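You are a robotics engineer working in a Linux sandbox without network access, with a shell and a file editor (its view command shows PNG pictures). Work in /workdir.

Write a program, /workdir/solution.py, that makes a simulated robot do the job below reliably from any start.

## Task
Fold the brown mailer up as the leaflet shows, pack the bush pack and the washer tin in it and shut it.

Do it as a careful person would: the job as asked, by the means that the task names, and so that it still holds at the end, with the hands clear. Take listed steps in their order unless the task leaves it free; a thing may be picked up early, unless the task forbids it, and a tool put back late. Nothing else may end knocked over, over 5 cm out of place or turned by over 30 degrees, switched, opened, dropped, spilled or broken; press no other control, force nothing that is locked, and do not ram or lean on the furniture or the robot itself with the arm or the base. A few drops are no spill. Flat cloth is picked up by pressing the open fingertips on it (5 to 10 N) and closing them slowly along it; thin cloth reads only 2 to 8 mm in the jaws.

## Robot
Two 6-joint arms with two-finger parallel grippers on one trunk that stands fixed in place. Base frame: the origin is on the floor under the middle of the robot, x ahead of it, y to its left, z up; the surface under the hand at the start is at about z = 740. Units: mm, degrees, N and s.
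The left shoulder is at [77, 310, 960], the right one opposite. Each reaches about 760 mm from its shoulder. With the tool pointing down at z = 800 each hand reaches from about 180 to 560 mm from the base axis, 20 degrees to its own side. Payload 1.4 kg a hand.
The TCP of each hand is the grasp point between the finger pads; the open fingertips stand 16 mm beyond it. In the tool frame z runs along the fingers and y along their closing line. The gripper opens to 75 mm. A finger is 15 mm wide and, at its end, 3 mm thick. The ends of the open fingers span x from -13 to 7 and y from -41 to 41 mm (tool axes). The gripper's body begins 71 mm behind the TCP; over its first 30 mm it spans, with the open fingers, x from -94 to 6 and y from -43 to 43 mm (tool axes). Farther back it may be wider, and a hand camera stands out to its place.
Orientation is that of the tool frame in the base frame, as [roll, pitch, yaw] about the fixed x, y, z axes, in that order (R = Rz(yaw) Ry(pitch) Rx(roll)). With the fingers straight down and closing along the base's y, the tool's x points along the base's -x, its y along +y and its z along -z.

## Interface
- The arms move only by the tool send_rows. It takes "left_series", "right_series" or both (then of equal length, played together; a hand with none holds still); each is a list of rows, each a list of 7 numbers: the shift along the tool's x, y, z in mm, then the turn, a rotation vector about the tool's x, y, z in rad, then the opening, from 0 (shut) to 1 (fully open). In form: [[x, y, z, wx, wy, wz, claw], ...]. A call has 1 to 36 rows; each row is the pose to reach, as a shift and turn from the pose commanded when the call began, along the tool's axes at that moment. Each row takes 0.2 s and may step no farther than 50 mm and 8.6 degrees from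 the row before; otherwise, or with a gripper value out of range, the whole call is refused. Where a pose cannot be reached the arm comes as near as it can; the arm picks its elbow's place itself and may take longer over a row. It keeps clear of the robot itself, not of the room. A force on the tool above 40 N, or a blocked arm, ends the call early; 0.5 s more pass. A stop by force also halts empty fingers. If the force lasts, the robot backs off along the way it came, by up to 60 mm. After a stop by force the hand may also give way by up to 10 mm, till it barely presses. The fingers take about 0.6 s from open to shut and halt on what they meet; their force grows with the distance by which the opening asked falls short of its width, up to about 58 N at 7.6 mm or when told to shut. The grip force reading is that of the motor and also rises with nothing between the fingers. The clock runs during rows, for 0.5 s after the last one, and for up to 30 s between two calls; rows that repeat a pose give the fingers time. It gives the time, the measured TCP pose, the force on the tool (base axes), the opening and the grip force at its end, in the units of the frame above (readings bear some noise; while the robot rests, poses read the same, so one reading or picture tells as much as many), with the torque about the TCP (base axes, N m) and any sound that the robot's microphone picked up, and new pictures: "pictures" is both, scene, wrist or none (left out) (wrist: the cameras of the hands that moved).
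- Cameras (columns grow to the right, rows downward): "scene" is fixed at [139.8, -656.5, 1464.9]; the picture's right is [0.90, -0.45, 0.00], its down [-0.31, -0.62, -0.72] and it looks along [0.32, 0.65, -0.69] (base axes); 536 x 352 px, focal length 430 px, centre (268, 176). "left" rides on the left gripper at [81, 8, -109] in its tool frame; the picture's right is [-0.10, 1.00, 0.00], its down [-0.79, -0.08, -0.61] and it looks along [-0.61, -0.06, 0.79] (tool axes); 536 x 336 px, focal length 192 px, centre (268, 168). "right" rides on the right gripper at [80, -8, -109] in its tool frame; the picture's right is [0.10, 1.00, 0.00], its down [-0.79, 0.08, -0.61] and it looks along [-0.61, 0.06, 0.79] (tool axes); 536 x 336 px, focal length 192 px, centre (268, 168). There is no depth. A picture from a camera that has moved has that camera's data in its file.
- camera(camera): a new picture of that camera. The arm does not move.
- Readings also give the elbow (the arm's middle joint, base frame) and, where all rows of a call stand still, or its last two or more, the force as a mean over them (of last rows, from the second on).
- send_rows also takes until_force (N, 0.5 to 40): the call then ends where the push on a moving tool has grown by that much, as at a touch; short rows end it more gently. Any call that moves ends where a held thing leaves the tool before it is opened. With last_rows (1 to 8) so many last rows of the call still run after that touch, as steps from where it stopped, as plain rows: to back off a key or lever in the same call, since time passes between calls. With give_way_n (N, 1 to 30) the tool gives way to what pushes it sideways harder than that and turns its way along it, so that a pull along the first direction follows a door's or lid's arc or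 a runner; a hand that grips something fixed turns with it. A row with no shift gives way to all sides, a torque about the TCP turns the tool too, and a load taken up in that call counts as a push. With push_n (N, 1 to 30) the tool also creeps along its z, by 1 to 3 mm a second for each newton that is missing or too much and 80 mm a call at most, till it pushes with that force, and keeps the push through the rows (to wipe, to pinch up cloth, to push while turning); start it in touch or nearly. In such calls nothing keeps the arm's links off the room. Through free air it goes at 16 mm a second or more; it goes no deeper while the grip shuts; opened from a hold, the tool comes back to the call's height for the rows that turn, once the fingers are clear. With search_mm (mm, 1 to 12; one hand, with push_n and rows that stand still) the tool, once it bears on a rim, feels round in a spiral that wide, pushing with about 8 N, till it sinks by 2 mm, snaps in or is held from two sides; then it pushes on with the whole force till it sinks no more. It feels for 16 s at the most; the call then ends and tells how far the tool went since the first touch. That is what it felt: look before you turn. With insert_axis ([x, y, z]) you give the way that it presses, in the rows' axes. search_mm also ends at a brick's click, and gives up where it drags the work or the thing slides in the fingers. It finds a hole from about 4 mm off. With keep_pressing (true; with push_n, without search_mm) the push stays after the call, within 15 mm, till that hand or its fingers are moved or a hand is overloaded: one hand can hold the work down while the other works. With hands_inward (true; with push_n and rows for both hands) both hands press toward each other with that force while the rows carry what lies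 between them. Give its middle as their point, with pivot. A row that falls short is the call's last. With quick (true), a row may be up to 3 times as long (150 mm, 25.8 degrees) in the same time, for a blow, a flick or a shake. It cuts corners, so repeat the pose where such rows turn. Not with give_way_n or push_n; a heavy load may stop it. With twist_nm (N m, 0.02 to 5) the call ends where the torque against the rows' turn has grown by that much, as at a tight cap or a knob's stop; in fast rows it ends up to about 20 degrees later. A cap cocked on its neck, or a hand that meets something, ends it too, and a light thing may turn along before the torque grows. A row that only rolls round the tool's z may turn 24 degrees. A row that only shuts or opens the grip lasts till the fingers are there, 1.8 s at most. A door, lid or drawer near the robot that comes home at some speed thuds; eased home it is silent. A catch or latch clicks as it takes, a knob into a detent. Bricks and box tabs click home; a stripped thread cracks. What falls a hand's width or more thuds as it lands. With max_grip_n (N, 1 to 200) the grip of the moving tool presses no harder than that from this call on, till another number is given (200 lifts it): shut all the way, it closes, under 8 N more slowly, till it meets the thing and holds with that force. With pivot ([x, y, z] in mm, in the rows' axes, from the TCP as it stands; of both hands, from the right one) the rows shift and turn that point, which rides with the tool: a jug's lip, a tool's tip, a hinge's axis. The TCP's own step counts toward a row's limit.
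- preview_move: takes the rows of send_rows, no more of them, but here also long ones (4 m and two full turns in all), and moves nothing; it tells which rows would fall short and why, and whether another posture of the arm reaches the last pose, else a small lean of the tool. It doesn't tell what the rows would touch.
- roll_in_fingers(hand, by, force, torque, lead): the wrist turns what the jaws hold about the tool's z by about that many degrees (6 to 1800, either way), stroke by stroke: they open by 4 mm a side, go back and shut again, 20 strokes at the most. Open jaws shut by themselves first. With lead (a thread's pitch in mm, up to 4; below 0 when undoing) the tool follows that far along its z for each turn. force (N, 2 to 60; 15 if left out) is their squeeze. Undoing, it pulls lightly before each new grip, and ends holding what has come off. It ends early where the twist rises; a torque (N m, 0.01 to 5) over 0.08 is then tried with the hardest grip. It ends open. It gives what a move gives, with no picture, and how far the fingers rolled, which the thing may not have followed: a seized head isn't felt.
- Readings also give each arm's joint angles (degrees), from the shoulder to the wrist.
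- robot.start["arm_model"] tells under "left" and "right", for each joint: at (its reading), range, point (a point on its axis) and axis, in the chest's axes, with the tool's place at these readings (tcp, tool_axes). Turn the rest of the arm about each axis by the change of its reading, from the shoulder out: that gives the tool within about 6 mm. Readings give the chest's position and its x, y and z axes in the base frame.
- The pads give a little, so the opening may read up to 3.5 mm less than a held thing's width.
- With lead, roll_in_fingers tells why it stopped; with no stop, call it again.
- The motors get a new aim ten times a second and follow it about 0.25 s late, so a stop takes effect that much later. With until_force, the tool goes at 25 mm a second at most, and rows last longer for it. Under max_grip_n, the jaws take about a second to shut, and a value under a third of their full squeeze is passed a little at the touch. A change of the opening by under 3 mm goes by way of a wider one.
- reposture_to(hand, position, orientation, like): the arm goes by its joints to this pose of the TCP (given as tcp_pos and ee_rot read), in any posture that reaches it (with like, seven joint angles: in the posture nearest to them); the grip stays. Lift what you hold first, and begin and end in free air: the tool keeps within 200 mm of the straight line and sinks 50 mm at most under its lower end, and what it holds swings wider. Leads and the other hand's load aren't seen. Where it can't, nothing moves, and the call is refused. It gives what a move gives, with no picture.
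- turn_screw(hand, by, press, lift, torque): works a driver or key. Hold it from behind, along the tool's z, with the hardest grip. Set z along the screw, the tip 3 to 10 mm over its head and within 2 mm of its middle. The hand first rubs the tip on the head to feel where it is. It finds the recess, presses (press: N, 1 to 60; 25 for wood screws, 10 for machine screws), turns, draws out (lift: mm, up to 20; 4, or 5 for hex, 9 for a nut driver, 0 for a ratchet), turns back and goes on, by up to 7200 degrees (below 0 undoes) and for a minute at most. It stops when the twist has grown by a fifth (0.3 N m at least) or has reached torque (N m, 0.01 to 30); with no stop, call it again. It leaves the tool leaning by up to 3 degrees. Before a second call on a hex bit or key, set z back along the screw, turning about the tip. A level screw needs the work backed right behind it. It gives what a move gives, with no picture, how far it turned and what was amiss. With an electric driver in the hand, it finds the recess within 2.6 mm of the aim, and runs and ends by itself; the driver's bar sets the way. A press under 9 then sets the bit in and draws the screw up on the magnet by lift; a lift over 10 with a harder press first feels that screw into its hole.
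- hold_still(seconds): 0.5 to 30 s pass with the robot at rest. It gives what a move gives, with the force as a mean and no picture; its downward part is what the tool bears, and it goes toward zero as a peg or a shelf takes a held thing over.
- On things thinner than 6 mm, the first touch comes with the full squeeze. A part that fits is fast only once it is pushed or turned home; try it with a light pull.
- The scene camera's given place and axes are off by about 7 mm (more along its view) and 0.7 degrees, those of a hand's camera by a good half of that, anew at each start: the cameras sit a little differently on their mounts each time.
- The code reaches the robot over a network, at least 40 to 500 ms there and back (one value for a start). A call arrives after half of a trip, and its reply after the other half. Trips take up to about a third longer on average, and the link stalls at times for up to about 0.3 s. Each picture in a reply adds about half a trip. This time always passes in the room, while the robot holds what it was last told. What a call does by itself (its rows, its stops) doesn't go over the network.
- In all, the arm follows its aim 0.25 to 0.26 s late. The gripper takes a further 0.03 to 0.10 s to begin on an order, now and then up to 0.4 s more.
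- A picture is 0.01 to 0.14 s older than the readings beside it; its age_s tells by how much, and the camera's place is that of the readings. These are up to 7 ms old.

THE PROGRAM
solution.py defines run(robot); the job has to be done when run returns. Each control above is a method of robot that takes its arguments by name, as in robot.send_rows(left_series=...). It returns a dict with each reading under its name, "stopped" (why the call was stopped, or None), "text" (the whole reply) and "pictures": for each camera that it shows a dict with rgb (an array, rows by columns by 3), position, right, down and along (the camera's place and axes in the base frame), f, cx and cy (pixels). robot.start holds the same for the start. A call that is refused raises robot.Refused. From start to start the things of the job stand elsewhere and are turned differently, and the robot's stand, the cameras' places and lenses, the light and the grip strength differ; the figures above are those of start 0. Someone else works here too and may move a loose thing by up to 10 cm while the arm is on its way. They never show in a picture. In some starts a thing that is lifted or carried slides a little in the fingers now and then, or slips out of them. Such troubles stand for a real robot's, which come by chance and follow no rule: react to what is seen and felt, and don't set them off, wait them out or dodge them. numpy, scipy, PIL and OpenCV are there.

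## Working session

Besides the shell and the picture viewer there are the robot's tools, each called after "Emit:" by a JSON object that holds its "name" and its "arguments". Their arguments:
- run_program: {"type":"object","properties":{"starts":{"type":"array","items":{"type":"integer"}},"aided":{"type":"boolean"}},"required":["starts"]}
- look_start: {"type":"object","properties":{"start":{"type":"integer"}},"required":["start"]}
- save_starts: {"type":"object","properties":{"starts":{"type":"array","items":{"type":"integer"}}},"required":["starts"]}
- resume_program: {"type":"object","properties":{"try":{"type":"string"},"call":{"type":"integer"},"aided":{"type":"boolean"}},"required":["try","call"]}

Start 0 reads:
time_s: 0.0
left_tcp_pos: [344.5, 502.7, 950.0]
left_ee_rot: [179.4, 0.0, -179.6]
left_wrist_force: [-0.9, 0.0, 0.2]
left_wrist_torque: [0.05, 0.01, -0.01]
left_opening: 74.9
left_grip_force: 0.0
left_joint angles: [-31.5, 25.3, 0.0, 80.3, 74.1, 90.5, -31.1]
left_elbow: [172.9, 368.9, 1199.0]
right_tcp_pos: [306.2, -133.7, 996.6]
right_ee_rot: [179.5, 0.2, -179.7]
right_wrist_force: [-0.8, 0.0, 0.0]
right_wrist_torque: [0.07, 0.0, 0.03]
right_opening: 74.9
right_grip_force: 0.0
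right_joint angles: [29.7, 13.5, 0.0, 85.7, 80.4, 89.7, 29.4]
right_elbow: [130.9, -260.0, 1217.0]
chest position: [-0.1, 0.1, 960.1]
chest axes: [[1.0, 0.0004, 0.0], [-0.0004, 1.0, 0.0], [0.0, 0.0, 1.0]]
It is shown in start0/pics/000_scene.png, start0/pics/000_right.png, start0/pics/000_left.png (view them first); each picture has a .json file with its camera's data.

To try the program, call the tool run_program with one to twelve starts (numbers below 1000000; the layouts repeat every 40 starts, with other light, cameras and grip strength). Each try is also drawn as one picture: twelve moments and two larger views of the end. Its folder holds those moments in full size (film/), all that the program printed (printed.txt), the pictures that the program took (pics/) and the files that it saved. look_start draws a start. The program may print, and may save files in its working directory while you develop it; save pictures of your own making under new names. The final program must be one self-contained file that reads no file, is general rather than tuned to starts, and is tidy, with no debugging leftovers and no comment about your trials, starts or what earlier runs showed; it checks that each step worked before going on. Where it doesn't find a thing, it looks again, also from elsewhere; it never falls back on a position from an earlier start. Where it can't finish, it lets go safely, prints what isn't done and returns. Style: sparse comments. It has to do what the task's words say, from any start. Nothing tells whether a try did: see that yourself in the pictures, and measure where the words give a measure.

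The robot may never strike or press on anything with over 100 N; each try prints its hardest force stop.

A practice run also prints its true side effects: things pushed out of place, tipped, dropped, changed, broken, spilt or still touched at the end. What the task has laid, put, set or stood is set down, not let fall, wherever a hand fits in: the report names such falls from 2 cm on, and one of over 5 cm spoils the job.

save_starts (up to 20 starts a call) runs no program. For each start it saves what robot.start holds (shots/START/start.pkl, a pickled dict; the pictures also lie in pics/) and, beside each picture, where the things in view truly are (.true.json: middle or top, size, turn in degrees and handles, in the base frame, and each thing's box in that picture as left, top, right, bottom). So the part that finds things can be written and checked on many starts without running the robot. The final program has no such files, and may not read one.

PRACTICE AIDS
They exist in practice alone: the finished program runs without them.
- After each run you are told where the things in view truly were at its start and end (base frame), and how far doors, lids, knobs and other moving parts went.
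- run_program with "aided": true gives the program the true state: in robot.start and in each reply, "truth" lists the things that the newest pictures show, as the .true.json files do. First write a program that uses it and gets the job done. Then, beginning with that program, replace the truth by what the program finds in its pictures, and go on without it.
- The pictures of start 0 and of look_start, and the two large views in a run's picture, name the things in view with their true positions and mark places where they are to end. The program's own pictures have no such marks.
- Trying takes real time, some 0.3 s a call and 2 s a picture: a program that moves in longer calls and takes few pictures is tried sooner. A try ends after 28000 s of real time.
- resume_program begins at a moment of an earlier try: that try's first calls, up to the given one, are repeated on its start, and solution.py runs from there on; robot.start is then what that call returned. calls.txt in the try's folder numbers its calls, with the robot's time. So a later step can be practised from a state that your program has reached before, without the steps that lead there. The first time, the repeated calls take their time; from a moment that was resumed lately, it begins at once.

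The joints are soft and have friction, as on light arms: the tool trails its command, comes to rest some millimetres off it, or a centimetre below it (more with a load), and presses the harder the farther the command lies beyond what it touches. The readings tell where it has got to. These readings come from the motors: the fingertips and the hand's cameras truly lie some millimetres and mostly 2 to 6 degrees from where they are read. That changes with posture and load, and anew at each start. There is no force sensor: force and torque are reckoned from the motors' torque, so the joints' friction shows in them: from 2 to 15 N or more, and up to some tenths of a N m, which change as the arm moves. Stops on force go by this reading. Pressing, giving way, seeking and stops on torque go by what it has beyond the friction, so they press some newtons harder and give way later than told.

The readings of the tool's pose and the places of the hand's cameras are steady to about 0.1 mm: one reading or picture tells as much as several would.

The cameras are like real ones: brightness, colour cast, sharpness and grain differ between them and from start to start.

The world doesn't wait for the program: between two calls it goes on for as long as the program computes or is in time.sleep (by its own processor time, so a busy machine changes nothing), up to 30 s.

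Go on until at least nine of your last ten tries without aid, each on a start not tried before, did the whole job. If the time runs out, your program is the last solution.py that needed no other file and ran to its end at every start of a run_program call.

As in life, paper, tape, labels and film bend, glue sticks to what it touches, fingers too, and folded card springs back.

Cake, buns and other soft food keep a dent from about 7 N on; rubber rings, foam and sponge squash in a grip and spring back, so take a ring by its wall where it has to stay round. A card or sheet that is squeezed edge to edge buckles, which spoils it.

```bash
cd /workdir; ls -laR . | head -50; for f in start0/pics/*.json; do echo $f; cat $f; echo; done; nproc; free -g; python3 -V
```

```text
.:
total 16
drwxr-xr-x  4 agent agent 4096 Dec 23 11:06 .
drwxr-xr-x 22 root  root  4096 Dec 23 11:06 ..
drwxr-xr-x  2 agent agent 4096 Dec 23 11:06 pics
drwxr-xr-x  3 agent agent 4096 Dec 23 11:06 start0

./pics:
total 8
drwxr-xr-x 2 agent agent 4096 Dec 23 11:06 .
drwxr-xr-x 4 agent agent 4096 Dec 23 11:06 ..

./start0:
total 12
drwxr-xr-x 3 agent agent 4096 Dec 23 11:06 .
drwxr-xr-x 4 agent agent 4096 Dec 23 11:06 ..
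drwxr-xr-x 2 agent agent 4096 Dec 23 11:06 pics

./start0/pics:
total 812
drwxr-xr-x 2 agent agent   4096 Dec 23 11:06 .
drwxr-xr-x 3 agent agent   4096 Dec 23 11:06 ..
-rw-r--r-- 1 agent agent    197 Jan  1  1970 000_left.json
-rw-r--r-- 1 agent agent 238911 Jan  1  1970 000_left.png
-rw-r--r-- 1 agent agent    197 Jan  1  1970 000_right.json
-rw-r--r-- 1 agent agent 230069 Jan  1  1970 000_right.png
-rw-r--r-- 1 agent agent    194 Jan  1  1970 000_scene.json
-rw-r--r-- 1 agent agent 332869 Jan  1  1970 000_scene.png
start0/pics/000_left.json
{"position": [264.0, 508.3, 1059.3], "right": [0.0924, 0.9957, 0.0108], "down": [0.7866, -0.0797, 0.6122], "along": [0.6104, -0.0481, -0.7906], "f": 191.7, "cx": 268.0, "cy": 168.0, "age_s": 0.056}
start0/pics/000_right.json
{"position": [225.2, -142.3, 1105.6], "right": [-0.1009, 0.9948, 0.0086], "down": [0.7847, 0.0743, 0.6154], "along": [0.6116, 0.0688, -0.7882], "f": 191.7, "cx": 268.0, "cy": 168.0, "age_s": 0.052}
start0/pics/000_scene.json
{"position": [139.8, -656.5, 1464.9], "right": [0.895, -0.4461, 0.0], "down": [-0.3087, -0.6194, -0.7218], "along": [0.322, 0.646, -0.6921], "f": 430.4, "cx": 268.0, "cy": 176.0, "age_s": 0.037}
2
               total        used        free      shared  buff/cache   available
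Mem:               3           0           3           0           0           3
Swap:              0           0           0
Python 3.13.15
```

View /workdir/start0/pics/000_scene.png

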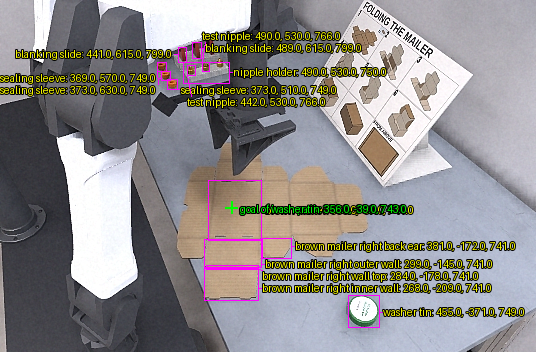

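View /workdir/start0/pics/000_right.png

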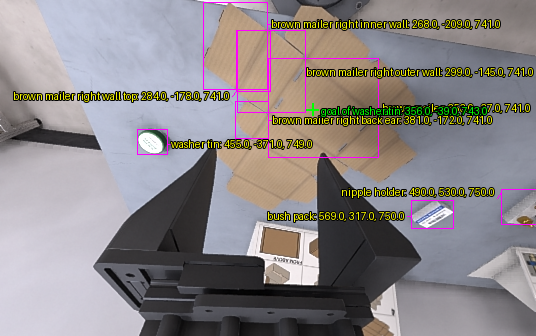

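View /workdir/start0/pics/000_left.png

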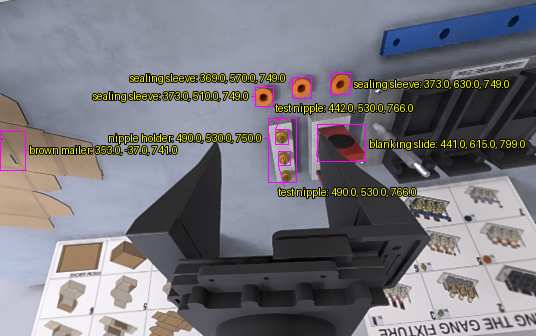

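Emit:
{"name": "save_starts", "arguments": {"starts": [0,1,2,3,4,5,6,7,8,9,10,11,12,13,14,15,16,17,18,19]}}

```text
shots/0: start.pkl, pics/000_scene.true.json, pics/000_right.true.json, pics/000_left.true.json
shots/1: start.pkl, pics/000_scene.true.json, pics/000_right.true.json, pics/000_left.true.json
shots/2: start.pkl, pics/000_scene.true.json, pics/000_right.true.json, pics/000_left.true.json
shots/3: start.pkl, pics/000_scene.true.json, pics/000_right.true.json, pics/000_left.true.json
shots/4: start.pkl, pics/000_scene.true.json, pics/000_right.true.json, pics/000_left.true.json
shots/5: start.pkl, pics/000_scene.true.json, pics/000_right.true.json, pics/000_left.true.json
shots/6: start.pkl, pics/000_scene.true.json, pics/000_right.true.json, pics/000_left.true.json
shots/7: start.pkl, pics/000_scene.true.json, pics/000_right.true.json, pics/000_left.true.json
shots/8: start.pkl, pics/000_scene.true.json, pics/000_right.true.json, pics/000_left.true.json
shots/9: start.pkl, pics/000_scene.true.json, pics/000_right.true.json, pics/000_left.true.json
shots/10: start.pkl, pics/000_scene.true.json, pics/000_right.true.json, pics/000_left.true.json
shots/11: start.pkl, pics/000_scene.true.json, pics/000_right.true.json, pics/000_left.true.json
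shots/12: start.pkl, pics/000_scene.true.json, pics/000_right.true.json, pics/000_left.true.json
shots/13: start.pkl, pics/000_scene.true.json, pics/000_right.true.json, pics/000_left.true.json
shots/14: start.pkl, pics/000_scene.true.json, pics/000_right.true.json, pics/000_left.true.json
shots/15: start.pkl, pics/000_scene.true.json, pics/000_right.true.json, pics/000_left.true.json
shots/16: start.pkl, pics/000_scene.true.json, pics/000_right.true.json, pics/000_left.true.json
shots/17: start.pkl, pics/000_scene.true.json, pics/000_right.true.json, pics/000_left.true.json
shots/18: start.pkl, pics/000_scene.true.json, pics/000_right.true.json, pics/000_left.true.json
shots/19: start.pkl, pics/000_scene.true.json, pics/000_right.true.json, pics/000_left.true.json
```

Emit:
{"name": "save_starts", "arguments": {"starts": [20,21,22,23,24,25,26,27,28,29,30,31,32,33,34,35,36,37,38,39]}}

```text
shots/20: start.pkl, pics/000_scene.true.json, pics/000_right.true.json, pics/000_left.true.json
shots/21: start.pkl, pics/000_scene.true.json, pics/000_right.true.json, pics/000_left.true.json
shots/22: start.pkl, pics/000_scene.true.json, pics/000_right.true.json, pics/000_left.true.json
shots/23: start.pkl, pics/000_scene.true.json, pics/000_right.true.json, pics/000_left.true.json
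shots/24: start.pkl, pics/000_scene.true.json, pics/000_right.true.json, pics/000_left.true.json
shots/25: start.pkl, pics/000_scene.true.json, pics/000_right.true.json, pics/000_left.true.json
shots/26: start.pkl, pics/000_scene.true.json, pics/000_right.true.json, pics/000_left.true.json
shots/27: start.pkl, pics/000_scene.true.json, pics/000_right.true.json, pics/000_left.true.json
shots/28: start.pkl, pics/000_scene.true.json, pics/000_right.true.json, pics/000_left.true.json
shots/29: start.pkl, pics/000_scene.true.json, pics/000_right.true.json, pics/000_left.true.json
shots/30: start.pkl, pics/000_scene.true.json, pics/000_right.true.json, pics/000_left.true.json
shots/31: start.pkl, pics/000_scene.true.json, pics/000_right.true.json, pics/000_left.true.json
shots/32: start.pkl, pics/000_scene.true.json, pics/000_right.true.json, pics/000_left.true.json
shots/33: start.pkl, pics/000_scene.true.json, pics/000_right.true.json, pics/000_left.true.json
shots/34: start.pkl, pics/000_scene.true.json, pics/000_right.true.json, pics/000_left.true.json
shots/35: start.pkl, pics/000_scene.true.json, pics/000_right.true.json, pics/000_left.true.json
shots/36: start.pkl, pics/000_scene.true.json, pics/000_right.true.json, pics/000_left.true.json
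shots/37: start.pkl, pics/000_scene.true.json, pics/000_right.true.json, pics/000_left.true.json
shots/38: start.pkl, pics/000_scene.true.json, pics/000_right.true.json, pics/000_left.true.json
shots/39: start.pkl, pics/000_scene.true.json, pics/000_right.true.json, pics/000_left.true.json
```

```bash
cd /workdir; ls shots/0 shots/0/pics; cat shots/0/pics/000_scene.true.json; echo; cat shots/0/pics/000_right.true.json; python3 -c "
import pickle
d=pickle.load(open('shots/0/start.pkl','rb'))
for k,v in d.items():
    if k!='pictures': print(k, v)
print({k:{a:(b if a!='rgb' else b.shape) for a,b in v.items()} for k,v in d['pictures'].items()})
"
```

```text
shots/0:
pics
start.pkl

shots/0/pics:
000_left.json
000_left.png
000_left.true.json
000_right.json
000_right.png
000_right.true.json
000_scene.json
000_scene.png
000_scene.true.json
{"time_s": 0.0, "things": [{"name": "brown mailer", "centre": [353.0, -37.0, 741.0], "size": [176.0, 108.0, 3.0], "yaw": -116.0, "tilt": 0, "foot_top_z": [740.0, 743.0], "box": [208, 180, 261, 240]}, {"name": "bush pack", "centre": [569.0, 317.0, 750.0], "size": [74.0, 50.0, 20.0], "yaw": 159.0, "tilt": 0, "foot_top_z": [740.0, 760.0]}, {"name": "brown mailer inside", "top": [356.0, -39.0, 743.0], "size": [132.0, 81.0], "yaw": -116.0}, {"name": "washer tin", "centre": [455.0, -371.0, 749.0], "size": [52.0, 52.0, 18.0], "yaw": -141.0, "tilt": 0, "foot_top_z": [740.0, 758.0], "box": [348, 295, 379, 327]}, {"name": "sealing sleeve", "centre": [373.0, 510.0, 749.0], "size": [28.0, 28.0, 19.0], "yaw": -90.0, "tilt": 0, "foot_top_z": [740.0, 758.0], "box": [167, 79, 177, 89]}, {"name": "blanking slide", "centre": [441.0, 615.0, 799.0], "size": [44.0, 13.0, 106.0], "yaw": -90.0, "tilt": 0, "foot_top_z": [746.0, 852.0], "box": [178, 47, 186, 62]},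 {"name": "sealing sleeve", "centre": [369.0, 570.0, 749.0], "size": [28.0, 28.0, 19.0], "yaw": -90.0, "tilt": 0, "foot_top_z": [740.0, 758.0], "box": [161, 71, 170, 80]}, {"name": "test nipple", "centre": [442.0, 530.0, 766.0], "size": [22.0, 22.0, 37.0], "yaw": -90.0, "tilt": 0, "foot_top_z": [748.0, 785.0], "box": [187, 65, 195, 75]}, {"name": "sealing sleeve", "centre": [373.0, 630.0, 749.0], "size": [28.0, 28.0, 19.0], "yaw": -90.0, "tilt": 0, "foot_top_z": [740.0, 758.0], "box": [157, 62, 166, 71]}, {"name": "blanking slide", "centre": [489.0, 615.0, 799.0], "size": [44.0, 13.0, 106.0], "yaw": -90.0, "tilt": 0, "foot_top_z": [746.0, 852.0], "box": [192, 42, 201, 58]}, {"name": "test nipple", "centre": [490.0, 530.0, 766.0], "size": [22.0, 22.0, 37.0], "yaw": -90.0, "tilt": 0, "foot_top_z": [748.0, 785.0], "box": [202, 62, 209, 71]}, {"name": "nipple holder", "centre": [490.0, 530.0, 750.0], "size": [40.0, 136.0, 20.0], "yaw": -90.0, "tilt": 0, "foot_top_z": [740.0, 760.0], "box": [183, 62, 229, 83]}, {"name": "brown mailer right outer wall", "centre": [299.0, -145.0, 741.0], "moves": "turns", "axis": [-0.9, 0.44, 0.0], "pivot": [314.0, -116.0, 741.0], "now": -0.0, "shut_open": [90.0, 0.0], "box": [204, 239, 261, 267]}, {"name": "brown mailer right wall top", "centre": [284.0, -178.0, 741.0], "moves": "turns", "axis": [-0.9, 0.44, 0.0], "pivot": [285.0, -174.0, 741.0], "now": 0.0, "shut_open": [90.0, 0.0], "box": [206, 265, 258, 269]}, {"name": "brown mailer right back ear", "centre": [381.0, -172.0, 741.0], "handles": [[370.0, -187.0, 741.0]], "moves": "turns", "axis": [-0.9, 0.44, 0.0], "pivot": [394.0, -151.0, 741.0], "now": 0.0, "shut_open": [90.0, 0.0], "box": [262, 238, 291, 258]}, {"name": "brown mailer right inner wall", "centre": [268.0, -209.0, 741.0], "handles":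 [[257.0, -231.0, 741.0]], "moves": "turns", "axis": [-0.9, 0.44, 0.0], "pivot": [282.0, -181.0, 741.0], "now": 0.0, "shut_open": [90.0, 0.0], "box": [204, 268, 258, 300]}]}
{"time_s": 0.0, "things": [{"name": "brown mailer", "centre": [353.0, -37.0, 741.0], "size": [176.0, 108.0, 3.0], "yaw": -116.0, "tilt": 0, "foot_top_z": [740.0, 743.0], "box": [268, 58, 378, 157]}, {"name": "bush pack", "centre": [569.0, 317.0, 750.0], "size": [74.0, 50.0, 20.0], "yaw": 159.0, "tilt": 0, "foot_top_z": [740.0, 760.0], "box": [411, 200, 453, 228]}, {"name": "brown mailer inside", "top": [356.0, -39.0, 743.0], "size": [132.0, 81.0], "yaw": -116.0}, {"name": "washer tin", "centre": [455.0, -371.0, 749.0], "size": [52.0, 52.0, 18.0], "yaw": -141.0, "tilt": 0, "foot_top_z": [740.0, 758.0], "box": [137, 129, 167, 154]}, {"name": "sealing sleeve", "centre": [373.0, 510.0, 749.0], "size": [28.0, 28.0, 19.0], "yaw": -90.0, "tilt": 0, "foot_top_z": [740.0, 758.0]}, {"name": "blanking slide", "centre": [441.0, 615.0, 799.0], "size": [44.0, 13.0, 106.0], "yaw": -90.0, "tilt": 0, "foot_top_z": [746.0, 852.0]}, {"name": "sealing sleeve", "centre": [369.0, 570.0, 749.0], "size": [28.0, 28.0, 19.0], "yaw": -90.0, "tilt": 0, "foot_top_z": [740.0, 758.0]}, {"name": "test nipple", "centre": [442.0, 530.0, 766.0], "size": [22.0, 22.0, 37.0], "yaw": -90.0, "tilt": 0, "foot_top_z": [748.0, 785.0]}, {"name": "sealing sleeve", "centre": [373.0, 630.0, 749.0], "size": [28.0, 28.0, 19.0], "yaw": -90.0, "tilt": 0, "foot_top_z": [740.0, 758.0]}, {"name": "blanking slide", "centre": [489.0, 615.0, 799.0], "size": [44.0, 13.0, 106.0], "yaw": -90.0, "tilt": 0, "foot_top_z": [746.0, 852.0]}, {"name": "test nipple", "centre": [490.0, 530.0, 766.0], "size": [22.0, 22.0, 37.0], "yaw": -90.0, "tilt": 0, "foot_top_z": [748.0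, 785.0]}, {"name": "nipple holder", "centre": [490.0, 530.0, 750.0], "size": [40.0, 136.0, 20.0], "yaw": -90.0, "tilt": 0, "foot_top_z": [740.0, 760.0], "box": [501, 189, 536, 224]}, {"name": "brown mailer right outer wall", "centre": [299.0, -145.0, 741.0], "moves": "turns", "axis": [-0.9, 0.44, 0.0], "pivot": [314.0, -116.0, 741.0], "now": -0.0, "shut_open": [90.0, 0.0], "box": [237, 30, 305, 112]}, {"name": "brown mailer right wall top", "centre": [284.0, -178.0, 741.0], "moves": "turns", "axis": [-0.9, 0.44, 0.0], "pivot": [285.0, -174.0, 741.0], "now": 0.0, "shut_open": [90.0, 0.0], "box": [236, 30, 270, 91]}, {"name": "brown mailer right back ear", "centre": [381.0, -172.0, 741.0], "handles": [[370.0, -187.0, 741.0]], "moves": "turns", "axis": [-0.9, 0.44, 0.0], "pivot": [394.0, -151.0, 741.0], "now": 0.0, "shut_open": [90.0, 0.0], "box": [235, 101, 268, 138]}, {"name": "brown mailer right inner wall", "centre": [268.0, -209.0, 741.0], "handles": [[257.0, -231.0, 741.0]], "moves": "turns", "axis": [-0.9, 0.44, 0.0], "pivot": [282.0, -181.0, 741.0], "now": 0.0, "shut_open": [90.0, 0.0], "box": [203, 2, 267, 89]}]}stopped None
text time_s: 0.0
left_tcp_pos: [344.5, 502.7, 950.0]
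left_ee_rot: [179.4, 0.0, -179.6]
left_wrist_force: [-0.9, 0.0, 0.2]
left_wrist_torque: [0.05, 0.01, -0.01]
left_opening: 74.9
left_grip_force: 0.0
left_joint angles: [-31.5, 25.3, 0.0, 80.3, 74.1, 90.5, -31.1]
left_elbow: [172.9, 368.9, 1199.0]
right_tcp_pos: [306.2, -133.7, 996.6]
right_ee_rot: [179.5, 0.2, -179.7]
right_wrist_force: [-0.8, 0.0, 0.0]
right_wrist_torque: [0.07, 0.0, 0.03]
right_opening: 74.9
right_grip_force: 0.0
right_joint angles: [29.7, 13.5, 0.0, 85.7, 80.4, 89.7, 29.4]
right_elbow: [130.9, -260.0, 1217.0]
chest position: [-0.1, 0.1, 960.1]
chest axes: [[1.0, 0.0004, 0.0], [-0.0004, 1.0, 0.0], [0.0, 0.0, 1.0]]
time_s 0.0
left_tcp_pos [344.5, 502.7, 950.0]
left_ee_rot [179.4, 0.0, -179.6]
left_wrist_force [-0.9, 0.0, 0.2]
left_wrist_torque [0.05, 0.01, -0.01]
left_opening 74.9
left_grip_force 0.0
left_joint angles [-31.5, 25.3, 0.0, 80.3, 74.1, 90.5, -31.1]
left_elbow [172.9, 368.9, 1199.0]
right_tcp_pos [306.2, -133.7, 996.6]
right_ee_rot [179.5, 0.2, -179.7]
right_wrist_force [-0.8, 0.0, 0.0]
right_wrist_torque [0.07, 0.0, 0.03]
right_opening 74.9
right_grip_force 0.0
right_joint angles [29.7, 13.5, 0.0, 85.7, 80.4, 89.7, 29.4]
right_elbow [130.9, -260.0, 1217.0]
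chest position [-0.1, 0.1, 960.1]
chest axes [[1.0, 0.0004, 0.0], [-0.0004, 1.0, 0.0], [0.0, 0.0, 1.0]]
arm_model {'left': {'at': [-31.47, 25.3, 0.0, 80.33, 74.06, 90.46, -31.13], 'range': [[-148.0, 173.0], [-88.0, 118.0], [0.0, 0.0], [2.0, 175.0], [-88.0, 88.0], [2.0, 178.0], [-118.0, 118.0]], 'point': [[60.0, 300.0, -40.9], [77.1, 310.4, 0.0], [77.1, 310.4, 0.0], [173.3, 369.3, 238.7], [388.3, 501.0, 230.4], [422.3, 521.8, 156.7], [388.7, 501.5, 121.1]], 'axis': [[0.0, 0.0, -1.0], [-0.5221, 0.8529, 0.0], [0.0, 0.0, 0.0], [-0.5221, 0.8529, 0.0], [-0.5221, 0.8529, 0.0], [0.8529, 0.5221, 0.0054], [-0.0004, -0.0097, 1.0]], 'slides': [False, False, False, False, False, False, False], 'tcp': [344.7, 502.5, -9.9], 'tool_axes': [[-1.0, -0.006, -0.0005], [-0.006, 0.9999, 0.0097], [0.0004, 0.0097, -1.0]]}, 'right': {'at': [29.67, 13.5, 0.0, 85.69, 80.44, 89.66, 29.42], 'range': [[-148.0, 173.0], [-88.0, 118.0], [0.0, 0.0], [2.0, 175.0], [-88.0, 88.0], [2.0, 178.0], [-118.0, 118.0]], 'point': [[60.0, -300.0, -40.9], [77.4, -290.1, 0.0], [77.4, -290.1, 0.0], [130.9, -259.6, 256.7], [349.4, -135.1, 276.8], [384.1, -115.3, 203.1], [349.9, -134.6, 167.5]], 'axis': [[0.0, 0.0, 1.0], [-0.495, 0.8689, 0.0], [0.0, 0.0, 0.0], [-0.495, 0.8689, 0.0], [-0.495, 0.8689, 0.0], [-0.8689, -0.495, -0.0064], [0.0026, 0.0083, -1.0]], 'slides': [False, False, False, False, False, False, False], 'tcp': [306.3, -133.7, 36.4], 'tool_axes': [[-1.0, -0.0043, -0.0027], [-0.0043, 1.0, 0.0083], [0.0026, 0.0083, -1.0]]}}
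{'scene': {'position': array([ 139.8, -656.5, 1464.9]), 'right': array([ 0.895 , -0.4461,  0.    ]), 'down': array([-0.3087, -0.6194, -0.7218]), 'along': array([ 0.322 ,  0.646 , -0.6921]), 'f': 430.4, 'cx': 268.0, 'cy': 176.0, 'age_s': 0.037, 'rgb': (352, 536, 3)}, 'right': {'position': array([ 225.2, -142.3, 1105.6]), 'right': array([-0.1009,  0.9948,  0.0086]), 'down': array([0.7847, 0.0743, 0.6154]), 'along': array([ 0.6116,  0.0688, -0.7882]), 'f': 191.7, 'cx': 268.0, 'cy': 168.0, 'age_s': 0.052, 'rgb': (336, 536, 3)}, 'left': {'position': array([ 264. ,  508.3, 1059.3]), 'right': array([0.0924, 0.9957, 0.0108]), 'down': array([ 0.7866, -0.0797,  0.6122]), 'along': array([ 0.6104, -0.0481, -0.7906]), 'f': 191.7, 'cx': 268.0, 'cy': 168.0, 'age_s': 0.056, 'rgb': (336, 536, 3)}}
```

```bash
cd /workdir; mkdir -p v; python3 -c "
import pickle, json
from PIL import Image
import numpy as np
for s in range(40):
    d=pickle.load(open(f'shots/{s}/start.pkl','rb'))
    t=json.load(open(f'shots/{s}/pics/000_scene.true.json'))['things']
    o=[]
    for x in t:
        if x['name'] in('brown mailer','bush pack','washer tin','brown mailer inside'):
            o.append((x['name'][-6:],x.get('centre',x.get('top')),x['size'],x['yaw']))
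    print(s,o, d['left_tcp_pos'],d['right_tcp_pos'], sorted({x['name'] for x in t if 'mailer' not in x['name']}-{'bush pack','washer tin','sealing sleeve','blanking slide','test nipple','nipple holder'}))
for k in range(0,40,12):
    ims=[pickle.load(open(f'shots/{s}/start.pkl','rb'))['pictures']['scene']['rgb'] for s in range(k,min(k+12,40))]
    while len(ims)<12: ims.append(ims[0]*0)
    Image.fromarray(np.vstack([np.hstack(ims[i:i+3]) for i in range(0,12,3)])).save(f'v/scenes{k}.png')
d=pickle.load(open('shots/0/start.pkl','rb'))
Image.fromarray(d['pictures']['scene']['rgb']).resize((1608,1056),Image.LANCZOS).save('v/s0.png')
"
```

```text
0 [('mailer', [353.0, -37.0, 741.0], [176.0, 108.0, 3.0], -116.0), ('h pack', [569.0, 317.0, 750.0], [74.0, 50.0, 20.0], 159.0), ('inside', [356.0, -39.0, 743.0], [132.0, 81.0], -116.0), ('er tin', [455.0, -371.0, 749.0], [52.0, 52.0, 18.0], -141.0)] [344.5, 502.7, 950.0] [306.2, -133.7, 996.6] []
1 [('mailer', [284.0, -111.0, 741.0], [176.0, 108.0, 3.0], -134.0), ('h pack', [222.0, 126.0, 750.0], [74.0, 50.0, 20.0], -102.0), ('inside', [287.0, -113.0, 743.0], [132.0, 81.0], -134.0), ('er tin', [271.0, -397.0, 749.0], [52.0, 52.0, 18.0], -153.0)] [273.8, 15.5, 952.9] [267.2, -323.4, 952.4] []
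2 [('mailer', [366.0, 70.0, 741.0], [176.0, 108.0, 3.0], -85.0), ('h pack', [457.0, 306.0, 750.0], [74.0, 50.0, 20.0], 161.0), ('inside', [370.0, 70.0, 743.0], [132.0, 81.0], -85.0), ('er tin', [386.0, -215.0, 749.0], [52.0, 52.0, 18.0], -164.0)] [326.4, 225.2, 951.5] [323.4, -86.2, 951.9] []
3 [('mailer', [445.0, -16.0, 741.0], [176.0, 108.0, 3.0], -63.0), ('h pack', [500.0, 292.0, 750.0], [74.0, 50.0, 20.0], 149.0), ('inside', [448.0, -14.0, 743.0], [132.0, 81.0], -63.0), ('er tin', [390.0, -335.0, 749.0], [52.0, 52.0, 18.0], -16.0)] [268.0, 457.2, 951.2] [356.2, -173.0, 951.9] []
4 [('mailer', [393.0, 182.0, 741.0], [176.0, 108.0, 3.0], -166.0), ('h pack', [536.0, 402.0, 750.0], [74.0, 50.0, 20.0], 158.0), ('inside', [394.0, 178.0, 743.0], [132.0, 81.0], -166.0), ('er tin', [515.0, -189.0, 749.0], [52.0, 52.0, 18.0], -135.0)] [287.5, 272.6, 1023.1] [301.5, -389.2, 951.7] []
5 [('mailer', [330.0, -11.0, 741.0], [176.0, 108.0, 3.0], -64.0), ('h pack', [325.0, 300.0, 750.0], [74.0, 50.0, 20.0], 105.0), ('inside', [334.0, -9.0, 743.0], [132.0, 81.0], -64.0), ('er tin', [344.0, -364.0, 749.0], [52.0, 52.0, 18.0], 86.0)] [312.3, 118.2, 984.7] [302.6, -141.7, 997.7] []
6 [('mailer', [345.0, -165.0, 741.0], [176.0, 108.0, 3.0], -9.0), ('h pack', [417.0, 262.0, 750.0], [74.0, 50.0, 20.0], -114.0), ('inside', [345.0, -161.0, 743.0], [132.0, 81.0], -9.0), ('er tin', [368.0, -505.0, 749.0], [52.0, 52.0, 18.0], 47.0)] [306.2, 375.6, 950.3] [314.5, -315.4, 1005.1] ['slide holder']
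7 [('mailer', [438.0, -77.0, 741.0], [176.0, 108.0, 3.0], -79.0), ('h pack', [518.0, 252.0, 750.0], [74.0, 50.0, 20.0], -142.0), ('inside', [442.0, -76.0, 743.0], [132.0, 81.0], -79.0), ('er tin', [665.0, -246.0, 749.0], [52.0, 52.0, 18.0], -48.0)] [275.6, 445.4, 975.9] [245.7, -478.7, 1015.0] ['slide holder']
8 [('mailer', [503.0, 37.0, 741.0], [176.0, 108.0, 3.0], -155.0), ('h pack', [499.0, 349.0, 750.0], [74.0, 50.0, 20.0], -74.0), ('inside', [505.0, 34.0, 743.0], [132.0, 81.0], -155.0), ('er tin', [348.0, -228.0, 749.0], [52.0, 52.0, 18.0], 165.0)] [245.8, 484.1, 985.2] [264.8, -67.2, 978.9] []
9 [('mailer', [440.0, -103.0, 741.0], [176.0, 108.0, 3.0], -8.0), ('h pack', [332.0, 187.0, 750.0], [74.0, 50.0, 20.0], 151.0), ('inside', [440.0, -99.0, 743.0], [132.0, 81.0], -8.0), ('er tin', [656.0, -267.0, 749.0], [52.0, 52.0, 18.0], -63.0)] [321.1, 95.6, 953.0] [232.3, -495.0, 986.0] []
10 [('mailer', [490.0, -132.0, 741.0], [176.0, 108.0, 3.0], 135.0), ('h pack', [318.0, 158.0, 750.0], [74.0, 50.0, 20.0], 128.0), ('inside', [487.0, -135.0, 743.0], [132.0, 81.0], 135.0), ('er tin', [517.0, -446.0, 749.0], [52.0, 52.0, 18.0], -19.0)] [270.3, 47.6, 952.6] [206.7, -515.0, 987.1] []
11 [('mailer', [429.0, 74.0, 741.0], [176.0, 108.0, 3.0], -138.0), ('h pack', [359.0, 296.0, 750.0], [74.0, 50.0, 20.0], -64.0), ('inside', [431.0, 71.0, 743.0], [132.0, 81.0], -138.0), ('er tin', [521.0, -303.0, 749.0], [52.0, 52.0, 18.0], -68.0)] [291.2, 162.8, 1014.4] [310.1, -123.6, 953.3] []
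12 [('mailer', [484.0, -98.0, 741.0], [176.0, 108.0, 3.0], -114.0), ('h pack', [589.0, 303.0, 750.0], [74.0, 50.0, 20.0], 168.0), ('inside', [487.0, -99.0, 743.0], [132.0, 81.0], -114.0), ('er tin', [511.0, -383.0, 749.0], [52.0, 52.0, 18.0], 114.0)] [282.3, 430.8, 995.8] [299.2, -150.7, 972.5] []
13 [('mailer', [413.0, 30.0, 741.0], [176.0, 108.0, 3.0], -120.0), ('h pack', [579.0, 247.0, 750.0], [74.0, 50.0, 20.0], -175.0), ('inside', [417.0, 28.0, 743.0], [132.0, 81.0], -120.0), ('er tin', [516.0, -239.0, 749.0], [52.0, 52.0, 18.0], 93.0)] [319.7, 539.0, 953.2] [268.3, -455.6, 1023.5] ['clamp bar', 'slide holder']
14 [('mailer', [291.0, 4.0, 741.0], [176.0, 108.0, 3.0], -79.0), ('h pack', [410.0, 208.0, 750.0], [74.0, 50.0, 20.0], 133.0), ('inside', [295.0, 5.0, 743.0], [132.0, 81.0], -79.0), ('er tin', [440.0, -287.0, 749.0], [52.0, 52.0, 18.0], -15.0)] [335.9, 514.8, 951.6] [309.6, -124.2, 951.8] []
15 [('mailer', [404.0, -160.0, 741.0], [176.0, 108.0, 3.0], -119.0), ('h pack', [576.0, 223.0, 750.0], [74.0, 50.0, 20.0], -73.0), ('inside', [407.0, -162.0, 743.0], [132.0, 81.0], -119.0), ('er tin', [640.0, -422.0, 749.0], [52.0, 52.0, 18.0], -32.0)] [296.4, 401.9, 998.2] [210.2, -511.2, 1003.6] ['slide holder']
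16 [('mailer', [350.0, -84.0, 741.0], [176.0, 108.0, 3.0], -17.0), ('h pack', [433.0, 222.0, 750.0], [74.0, 50.0, 20.0], -28.0), ('inside', [352.0, -80.0, 743.0], [132.0, 81.0], -17.0), ('er tin', [454.0, -382.0, 749.0], [52.0, 52.0, 18.0], -115.0)] [366.6, 463.5, 950.9] [276.1, -575.7, 953.0] ['clamp bar', 'slide holder']
17 [('mailer', [360.0, -62.0, 741.0], [176.0, 108.0, 3.0], -83.0), ('h pack', [585.0, 103.0, 750.0], [74.0, 50.0, 20.0], 161.0), ('inside', [364.0, -61.0, 743.0], [132.0, 81.0], -83.0), ('er tin', [510.0, -297.0, 749.0], [52.0, 52.0, 18.0], -113.0)] [285.9, 426.8, 972.6] [372.6, -191.5, 951.9] []
18 [('mailer', [284.0, 2.0, 741.0], [176.0, 108.0, 3.0], -84.0), ('h pack', [451.0, 213.0, 750.0], [74.0, 50.0, 20.0], -164.0), ('inside', [288.0, 3.0, 743.0], [132.0, 81.0], -84.0), ('er tin', [397.0, -256.0, 749.0], [52.0, 52.0, 18.0], -68.0)] [263.7, 457.8, 983.1] [349.5, -182.6, 952.1] []
19 [('mailer', [364.0, 47.0, 741.0], [176.0, 108.0, 3.0], -93.0), ('h pack', [583.0, 243.0, 750.0], [74.0, 50.0, 20.0], -69.0), ('inside', [368.0, 47.0, 743.0], [132.0, 81.0], -93.0), ('er tin', [488.0, -148.0, 749.0], [52.0, 52.0, 18.0], -103.0)] [302.8, 555.3, 952.5] [351.2, -494.3, 952.0] ['clamp bar', 'slide holder']
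20 [('mailer', [369.0, -107.0, 741.0], [176.0, 108.0, 3.0], -51.0), ('h pack', [466.0, 240.0, 750.0], [74.0, 50.0, 20.0], -92.0), ('inside', [372.0, -104.0, 743.0], [132.0, 81.0], -51.0), ('er tin', [345.0, -332.0, 749.0], [52.0, 52.0, 18.0], 38.0)] [321.3, 90.1, 951.9] [274.5, -190.7, 1024.1] []
21 [('mailer', [431.0, 77.0, 741.0], [176.0, 108.0, 3.0], -27.0), ('h pack', [391.0, 364.0, 750.0], [74.0, 50.0, 20.0], 27.0), ('inside', [432.0, 81.0, 743.0], [132.0, 81.0], -27.0), ('er tin', [426.0, -265.0, 749.0], [52.0, 52.0, 18.0], 108.0)] [289.8, 566.2, 954.5] [268.2, -51.0, 953.0] []
22 [('mailer', [332.0, -12.0, 741.0], [176.0, 108.0, 3.0], -161.0), ('h pack', [410.0, 193.0, 750.0], [74.0, 50.0, 20.0], 14.0), ('inside', [333.0, -16.0, 743.0], [132.0, 81.0], -161.0), ('er tin', [256.0, -363.0, 749.0], [52.0, 52.0, 18.0], 156.0)] [277.5, 434.1, 986.0] [351.9, -178.9, 953.1] []
23 [('mailer', [471.0, 49.0, 741.0], [176.0, 108.0, 3.0], -147.0), ('h pack', [334.0, 475.0, 750.0], [74.0, 50.0, 20.0], 52.0), ('inside', [474.0, 46.0, 743.0], [132.0, 81.0], -147.0), ('er tin', [502.0, -260.0, 749.0], [52.0, 52.0, 18.0], -100.0)] [296.8, 155.9, 975.0] [281.8, -426.6, 979.8] []
24 [('mailer', [522.0, 9.0, 741.0], [176.0, 108.0, 3.0], 129.0), ('h pack', [535.0, 319.0, 750.0], [74.0, 50.0, 20.0], 118.0), ('inside', [519.0, 7.0, 743.0], [132.0, 81.0], 129.0), ('er tin', [624.0, -246.0, 749.0], [52.0, 52.0, 18.0], 139.0)] [255.7, 472.6, 952.4] [267.5, -458.4, 953.2] []
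25 [('mailer', [419.0, 144.0, 741.0], [176.0, 108.0, 3.0], -158.0), ('h pack', [445.0, 482.0, 750.0], [74.0, 50.0, 20.0], 53.0), ('inside', [421.0, 140.0, 743.0], [132.0, 81.0], -158.0), ('er tin', [393.0, -243.0, 749.0], [52.0, 52.0, 18.0], 172.0)] [312.5, 243.6, 952.4] [272.7, -11.4, 953.2] []
26 [('mailer', [451.0, 27.0, 741.0], [176.0, 108.0, 3.0], -126.0), ('h pack', [636.0, 383.0, 750.0], [74.0, 50.0, 20.0], -70.0), ('inside', [454.0, 25.0, 743.0], [132.0, 81.0], -126.0), ('er tin', [502.0, -244.0, 749.0], [52.0, 52.0, 18.0], 80.0)] [246.4, 479.1, 983.1] [273.1, -442.9, 1015.9] ['slide holder']
27 [('mailer', [455.0, -140.0, 741.0], [176.0, 108.0, 3.0], -58.0), ('h pack', [394.0, 203.0, 750.0], [74.0, 50.0, 20.0], -142.0), ('inside', [459.0, -138.0, 743.0], [132.0, 81.0], -58.0), ('er tin', [535.0, -483.0, 749.0], [52.0, 52.0, 18.0], -84.0)] [271.3, 32.6, 993.4] [206.0, -515.2, 1020.0] []
28 [('mailer', [506.0, -272.0, 741.0], [176.0, 108.0, 3.0], 146.0), ('h pack', [582.0, 97.0, 750.0], [74.0, 50.0, 20.0], 75.0), ('inside', [504.0, -275.0, 743.0], [132.0, 81.0], 146.0), ('er tin', [596.0, -527.0, 749.0], [52.0, 52.0, 18.0], 149.0)] [310.7, 364.1, 977.4] [174.4, -533.2, 1003.8] ['slide holder']
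29 [('mailer', [469.0, 156.0, 741.0], [176.0, 108.0, 3.0], 174.0), ('h pack', [384.0, 404.0, 750.0], [74.0, 50.0, 20.0], -17.0), ('inside', [468.0, 152.0, 743.0], [132.0, 81.0], 174.0), ('er tin', [653.0, -224.0, 749.0], [52.0, 52.0, 18.0], 97.0)] [376.6, 273.6, 952.9] [293.9, -405.2, 972.6] []
30 [('mailer', [318.0, 77.0, 741.0], [176.0, 108.0, 3.0], -113.0), ('h pack', [378.0, 347.0, 750.0], [74.0, 50.0, 20.0], -16.0), ('inside', [322.0, 76.0, 743.0], [132.0, 81.0], -113.0), ('er tin', [341.0, -208.0, 749.0], [52.0, 52.0, 18.0], 66.0)] [373.4, 235.1, 951.7] [325.9, -79.0, 951.8] []
31 [('mailer', [396.0, 80.0, 741.0], [176.0, 108.0, 3.0], 139.0), ('h pack', [411.0, 294.0, 750.0], [74.0, 50.0, 20.0], 4.0), ('inside', [393.0, 77.0, 743.0], [132.0, 81.0], 139.0), ('er tin', [391.0, -323.0, 749.0], [52.0, 52.0, 18.0], -137.0)] [303.8, 552.5, 953.5] [260.1, -83.2, 1012.9] ['slide holder']
32 [('mailer', [450.0, -125.0, 741.0], [176.0, 108.0, 3.0], 24.0), ('h pack', [443.0, 304.0, 750.0], [74.0, 50.0, 20.0], 71.0), ('inside', [449.0, -121.0, 743.0], [132.0, 81.0], 24.0), ('er tin', [427.0, -416.0, 749.0], [52.0, 52.0, 18.0], -143.0)] [290.3, 415.8, 951.4] [343.6, -194.1, 952.9] []
33 [('mailer', [446.0, -77.0, 741.0], [176.0, 108.0, 3.0], -61.0), ('h pack', [541.0, 206.0, 750.0], [74.0, 50.0, 20.0], -167.0), ('inside', [450.0, -75.0, 743.0], [132.0, 81.0], -61.0), ('er tin', [679.0, -288.0, 749.0], [52.0, 52.0, 18.0], 81.0)] [278.7, 436.1, 1014.9] [239.8, -484.9, 982.0] ['slide holder']
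34 [('mailer', [500.0, -83.0, 741.0], [176.0, 108.0, 3.0], -125.0), ('h pack', [564.0, 276.0, 750.0], [74.0, 50.0, 20.0], -171.0), ('inside', [503.0, -85.0, 743.0], [132.0, 81.0], -125.0), ('er tin', [495.0, -358.0, 749.0], [52.0, 52.0, 18.0], 36.0)] [354.6, 489.0, 951.7] [239.1, -487.0, 1017.2] ['clamp bar', 'slide holder']
35 [('mailer', [355.0, -35.0, 741.0], [176.0, 108.0, 3.0], -109.0), ('h pack', [398.0, 272.0, 750.0], [74.0, 50.0, 20.0], 45.0), ('inside', [359.0, -36.0, 743.0], [132.0, 81.0], -109.0), ('er tin', [367.0, -345.0, 749.0], [52.0, 52.0, 18.0], -25.0)] [323.1, 87.5, 951.9] [306.6, -132.4, 984.1] []
36 [('mailer', [358.0, -69.0, 741.0], [176.0, 108.0, 3.0], -33.0), ('h pack', [425.0, 271.0, 750.0], [74.0, 50.0, 20.0], -76.0), ('inside', [360.0, -66.0, 743.0], [132.0, 81.0], -33.0), ('er tin', [309.0, -300.0, 749.0], [52.0, 52.0, 18.0], 120.0)] [268.4, 50.3, 952.9] [299.1, -150.6, 994.3] []
37 [('mailer', [458.0, 37.0, 741.0], [176.0, 108.0, 3.0], -107.0), ('h pack', [557.0, 354.0, 750.0], [74.0, 50.0, 20.0], 61.0), ('inside', [462.0, 36.0, 743.0], [132.0, 81.0], -107.0), ('er tin', [543.0, -224.0, 749.0], [52.0, 52.0, 18.0], 77.0)] [296.2, 153.7, 998.2] [348.0, -498.7, 952.6] []
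38 [('mailer', [462.0, -3.0, 741.0], [176.0, 108.0, 3.0], -23.0), ('h pack', [359.0, 292.0, 750.0], [74.0, 50.0, 20.0], -33.0), ('inside', [464.0, 0.0, 743.0], [132.0, 81.0], -23.0), ('er tin', [512.0, -347.0, 749.0], [52.0, 52.0, 18.0], -53.0)] [361.5, 161.7, 953.0] [306.8, -130.0, 953.5] []
39 [('mailer', [432.0, 118.0, 741.0], [176.0, 108.0, 3.0], -8.0), ('h pack', [599.0, 381.0, 750.0], [74.0, 50.0, 20.0], -66.0), ('inside', [432.0, 121.0, 743.0], [132.0, 81.0], -8.0), ('er tin', [311.0, -242.0, 749.0], [52.0, 52.0, 18.0], -154.0)] [220.4, 503.7, 991.6] [272.6, -34.2, 952.9] []
```

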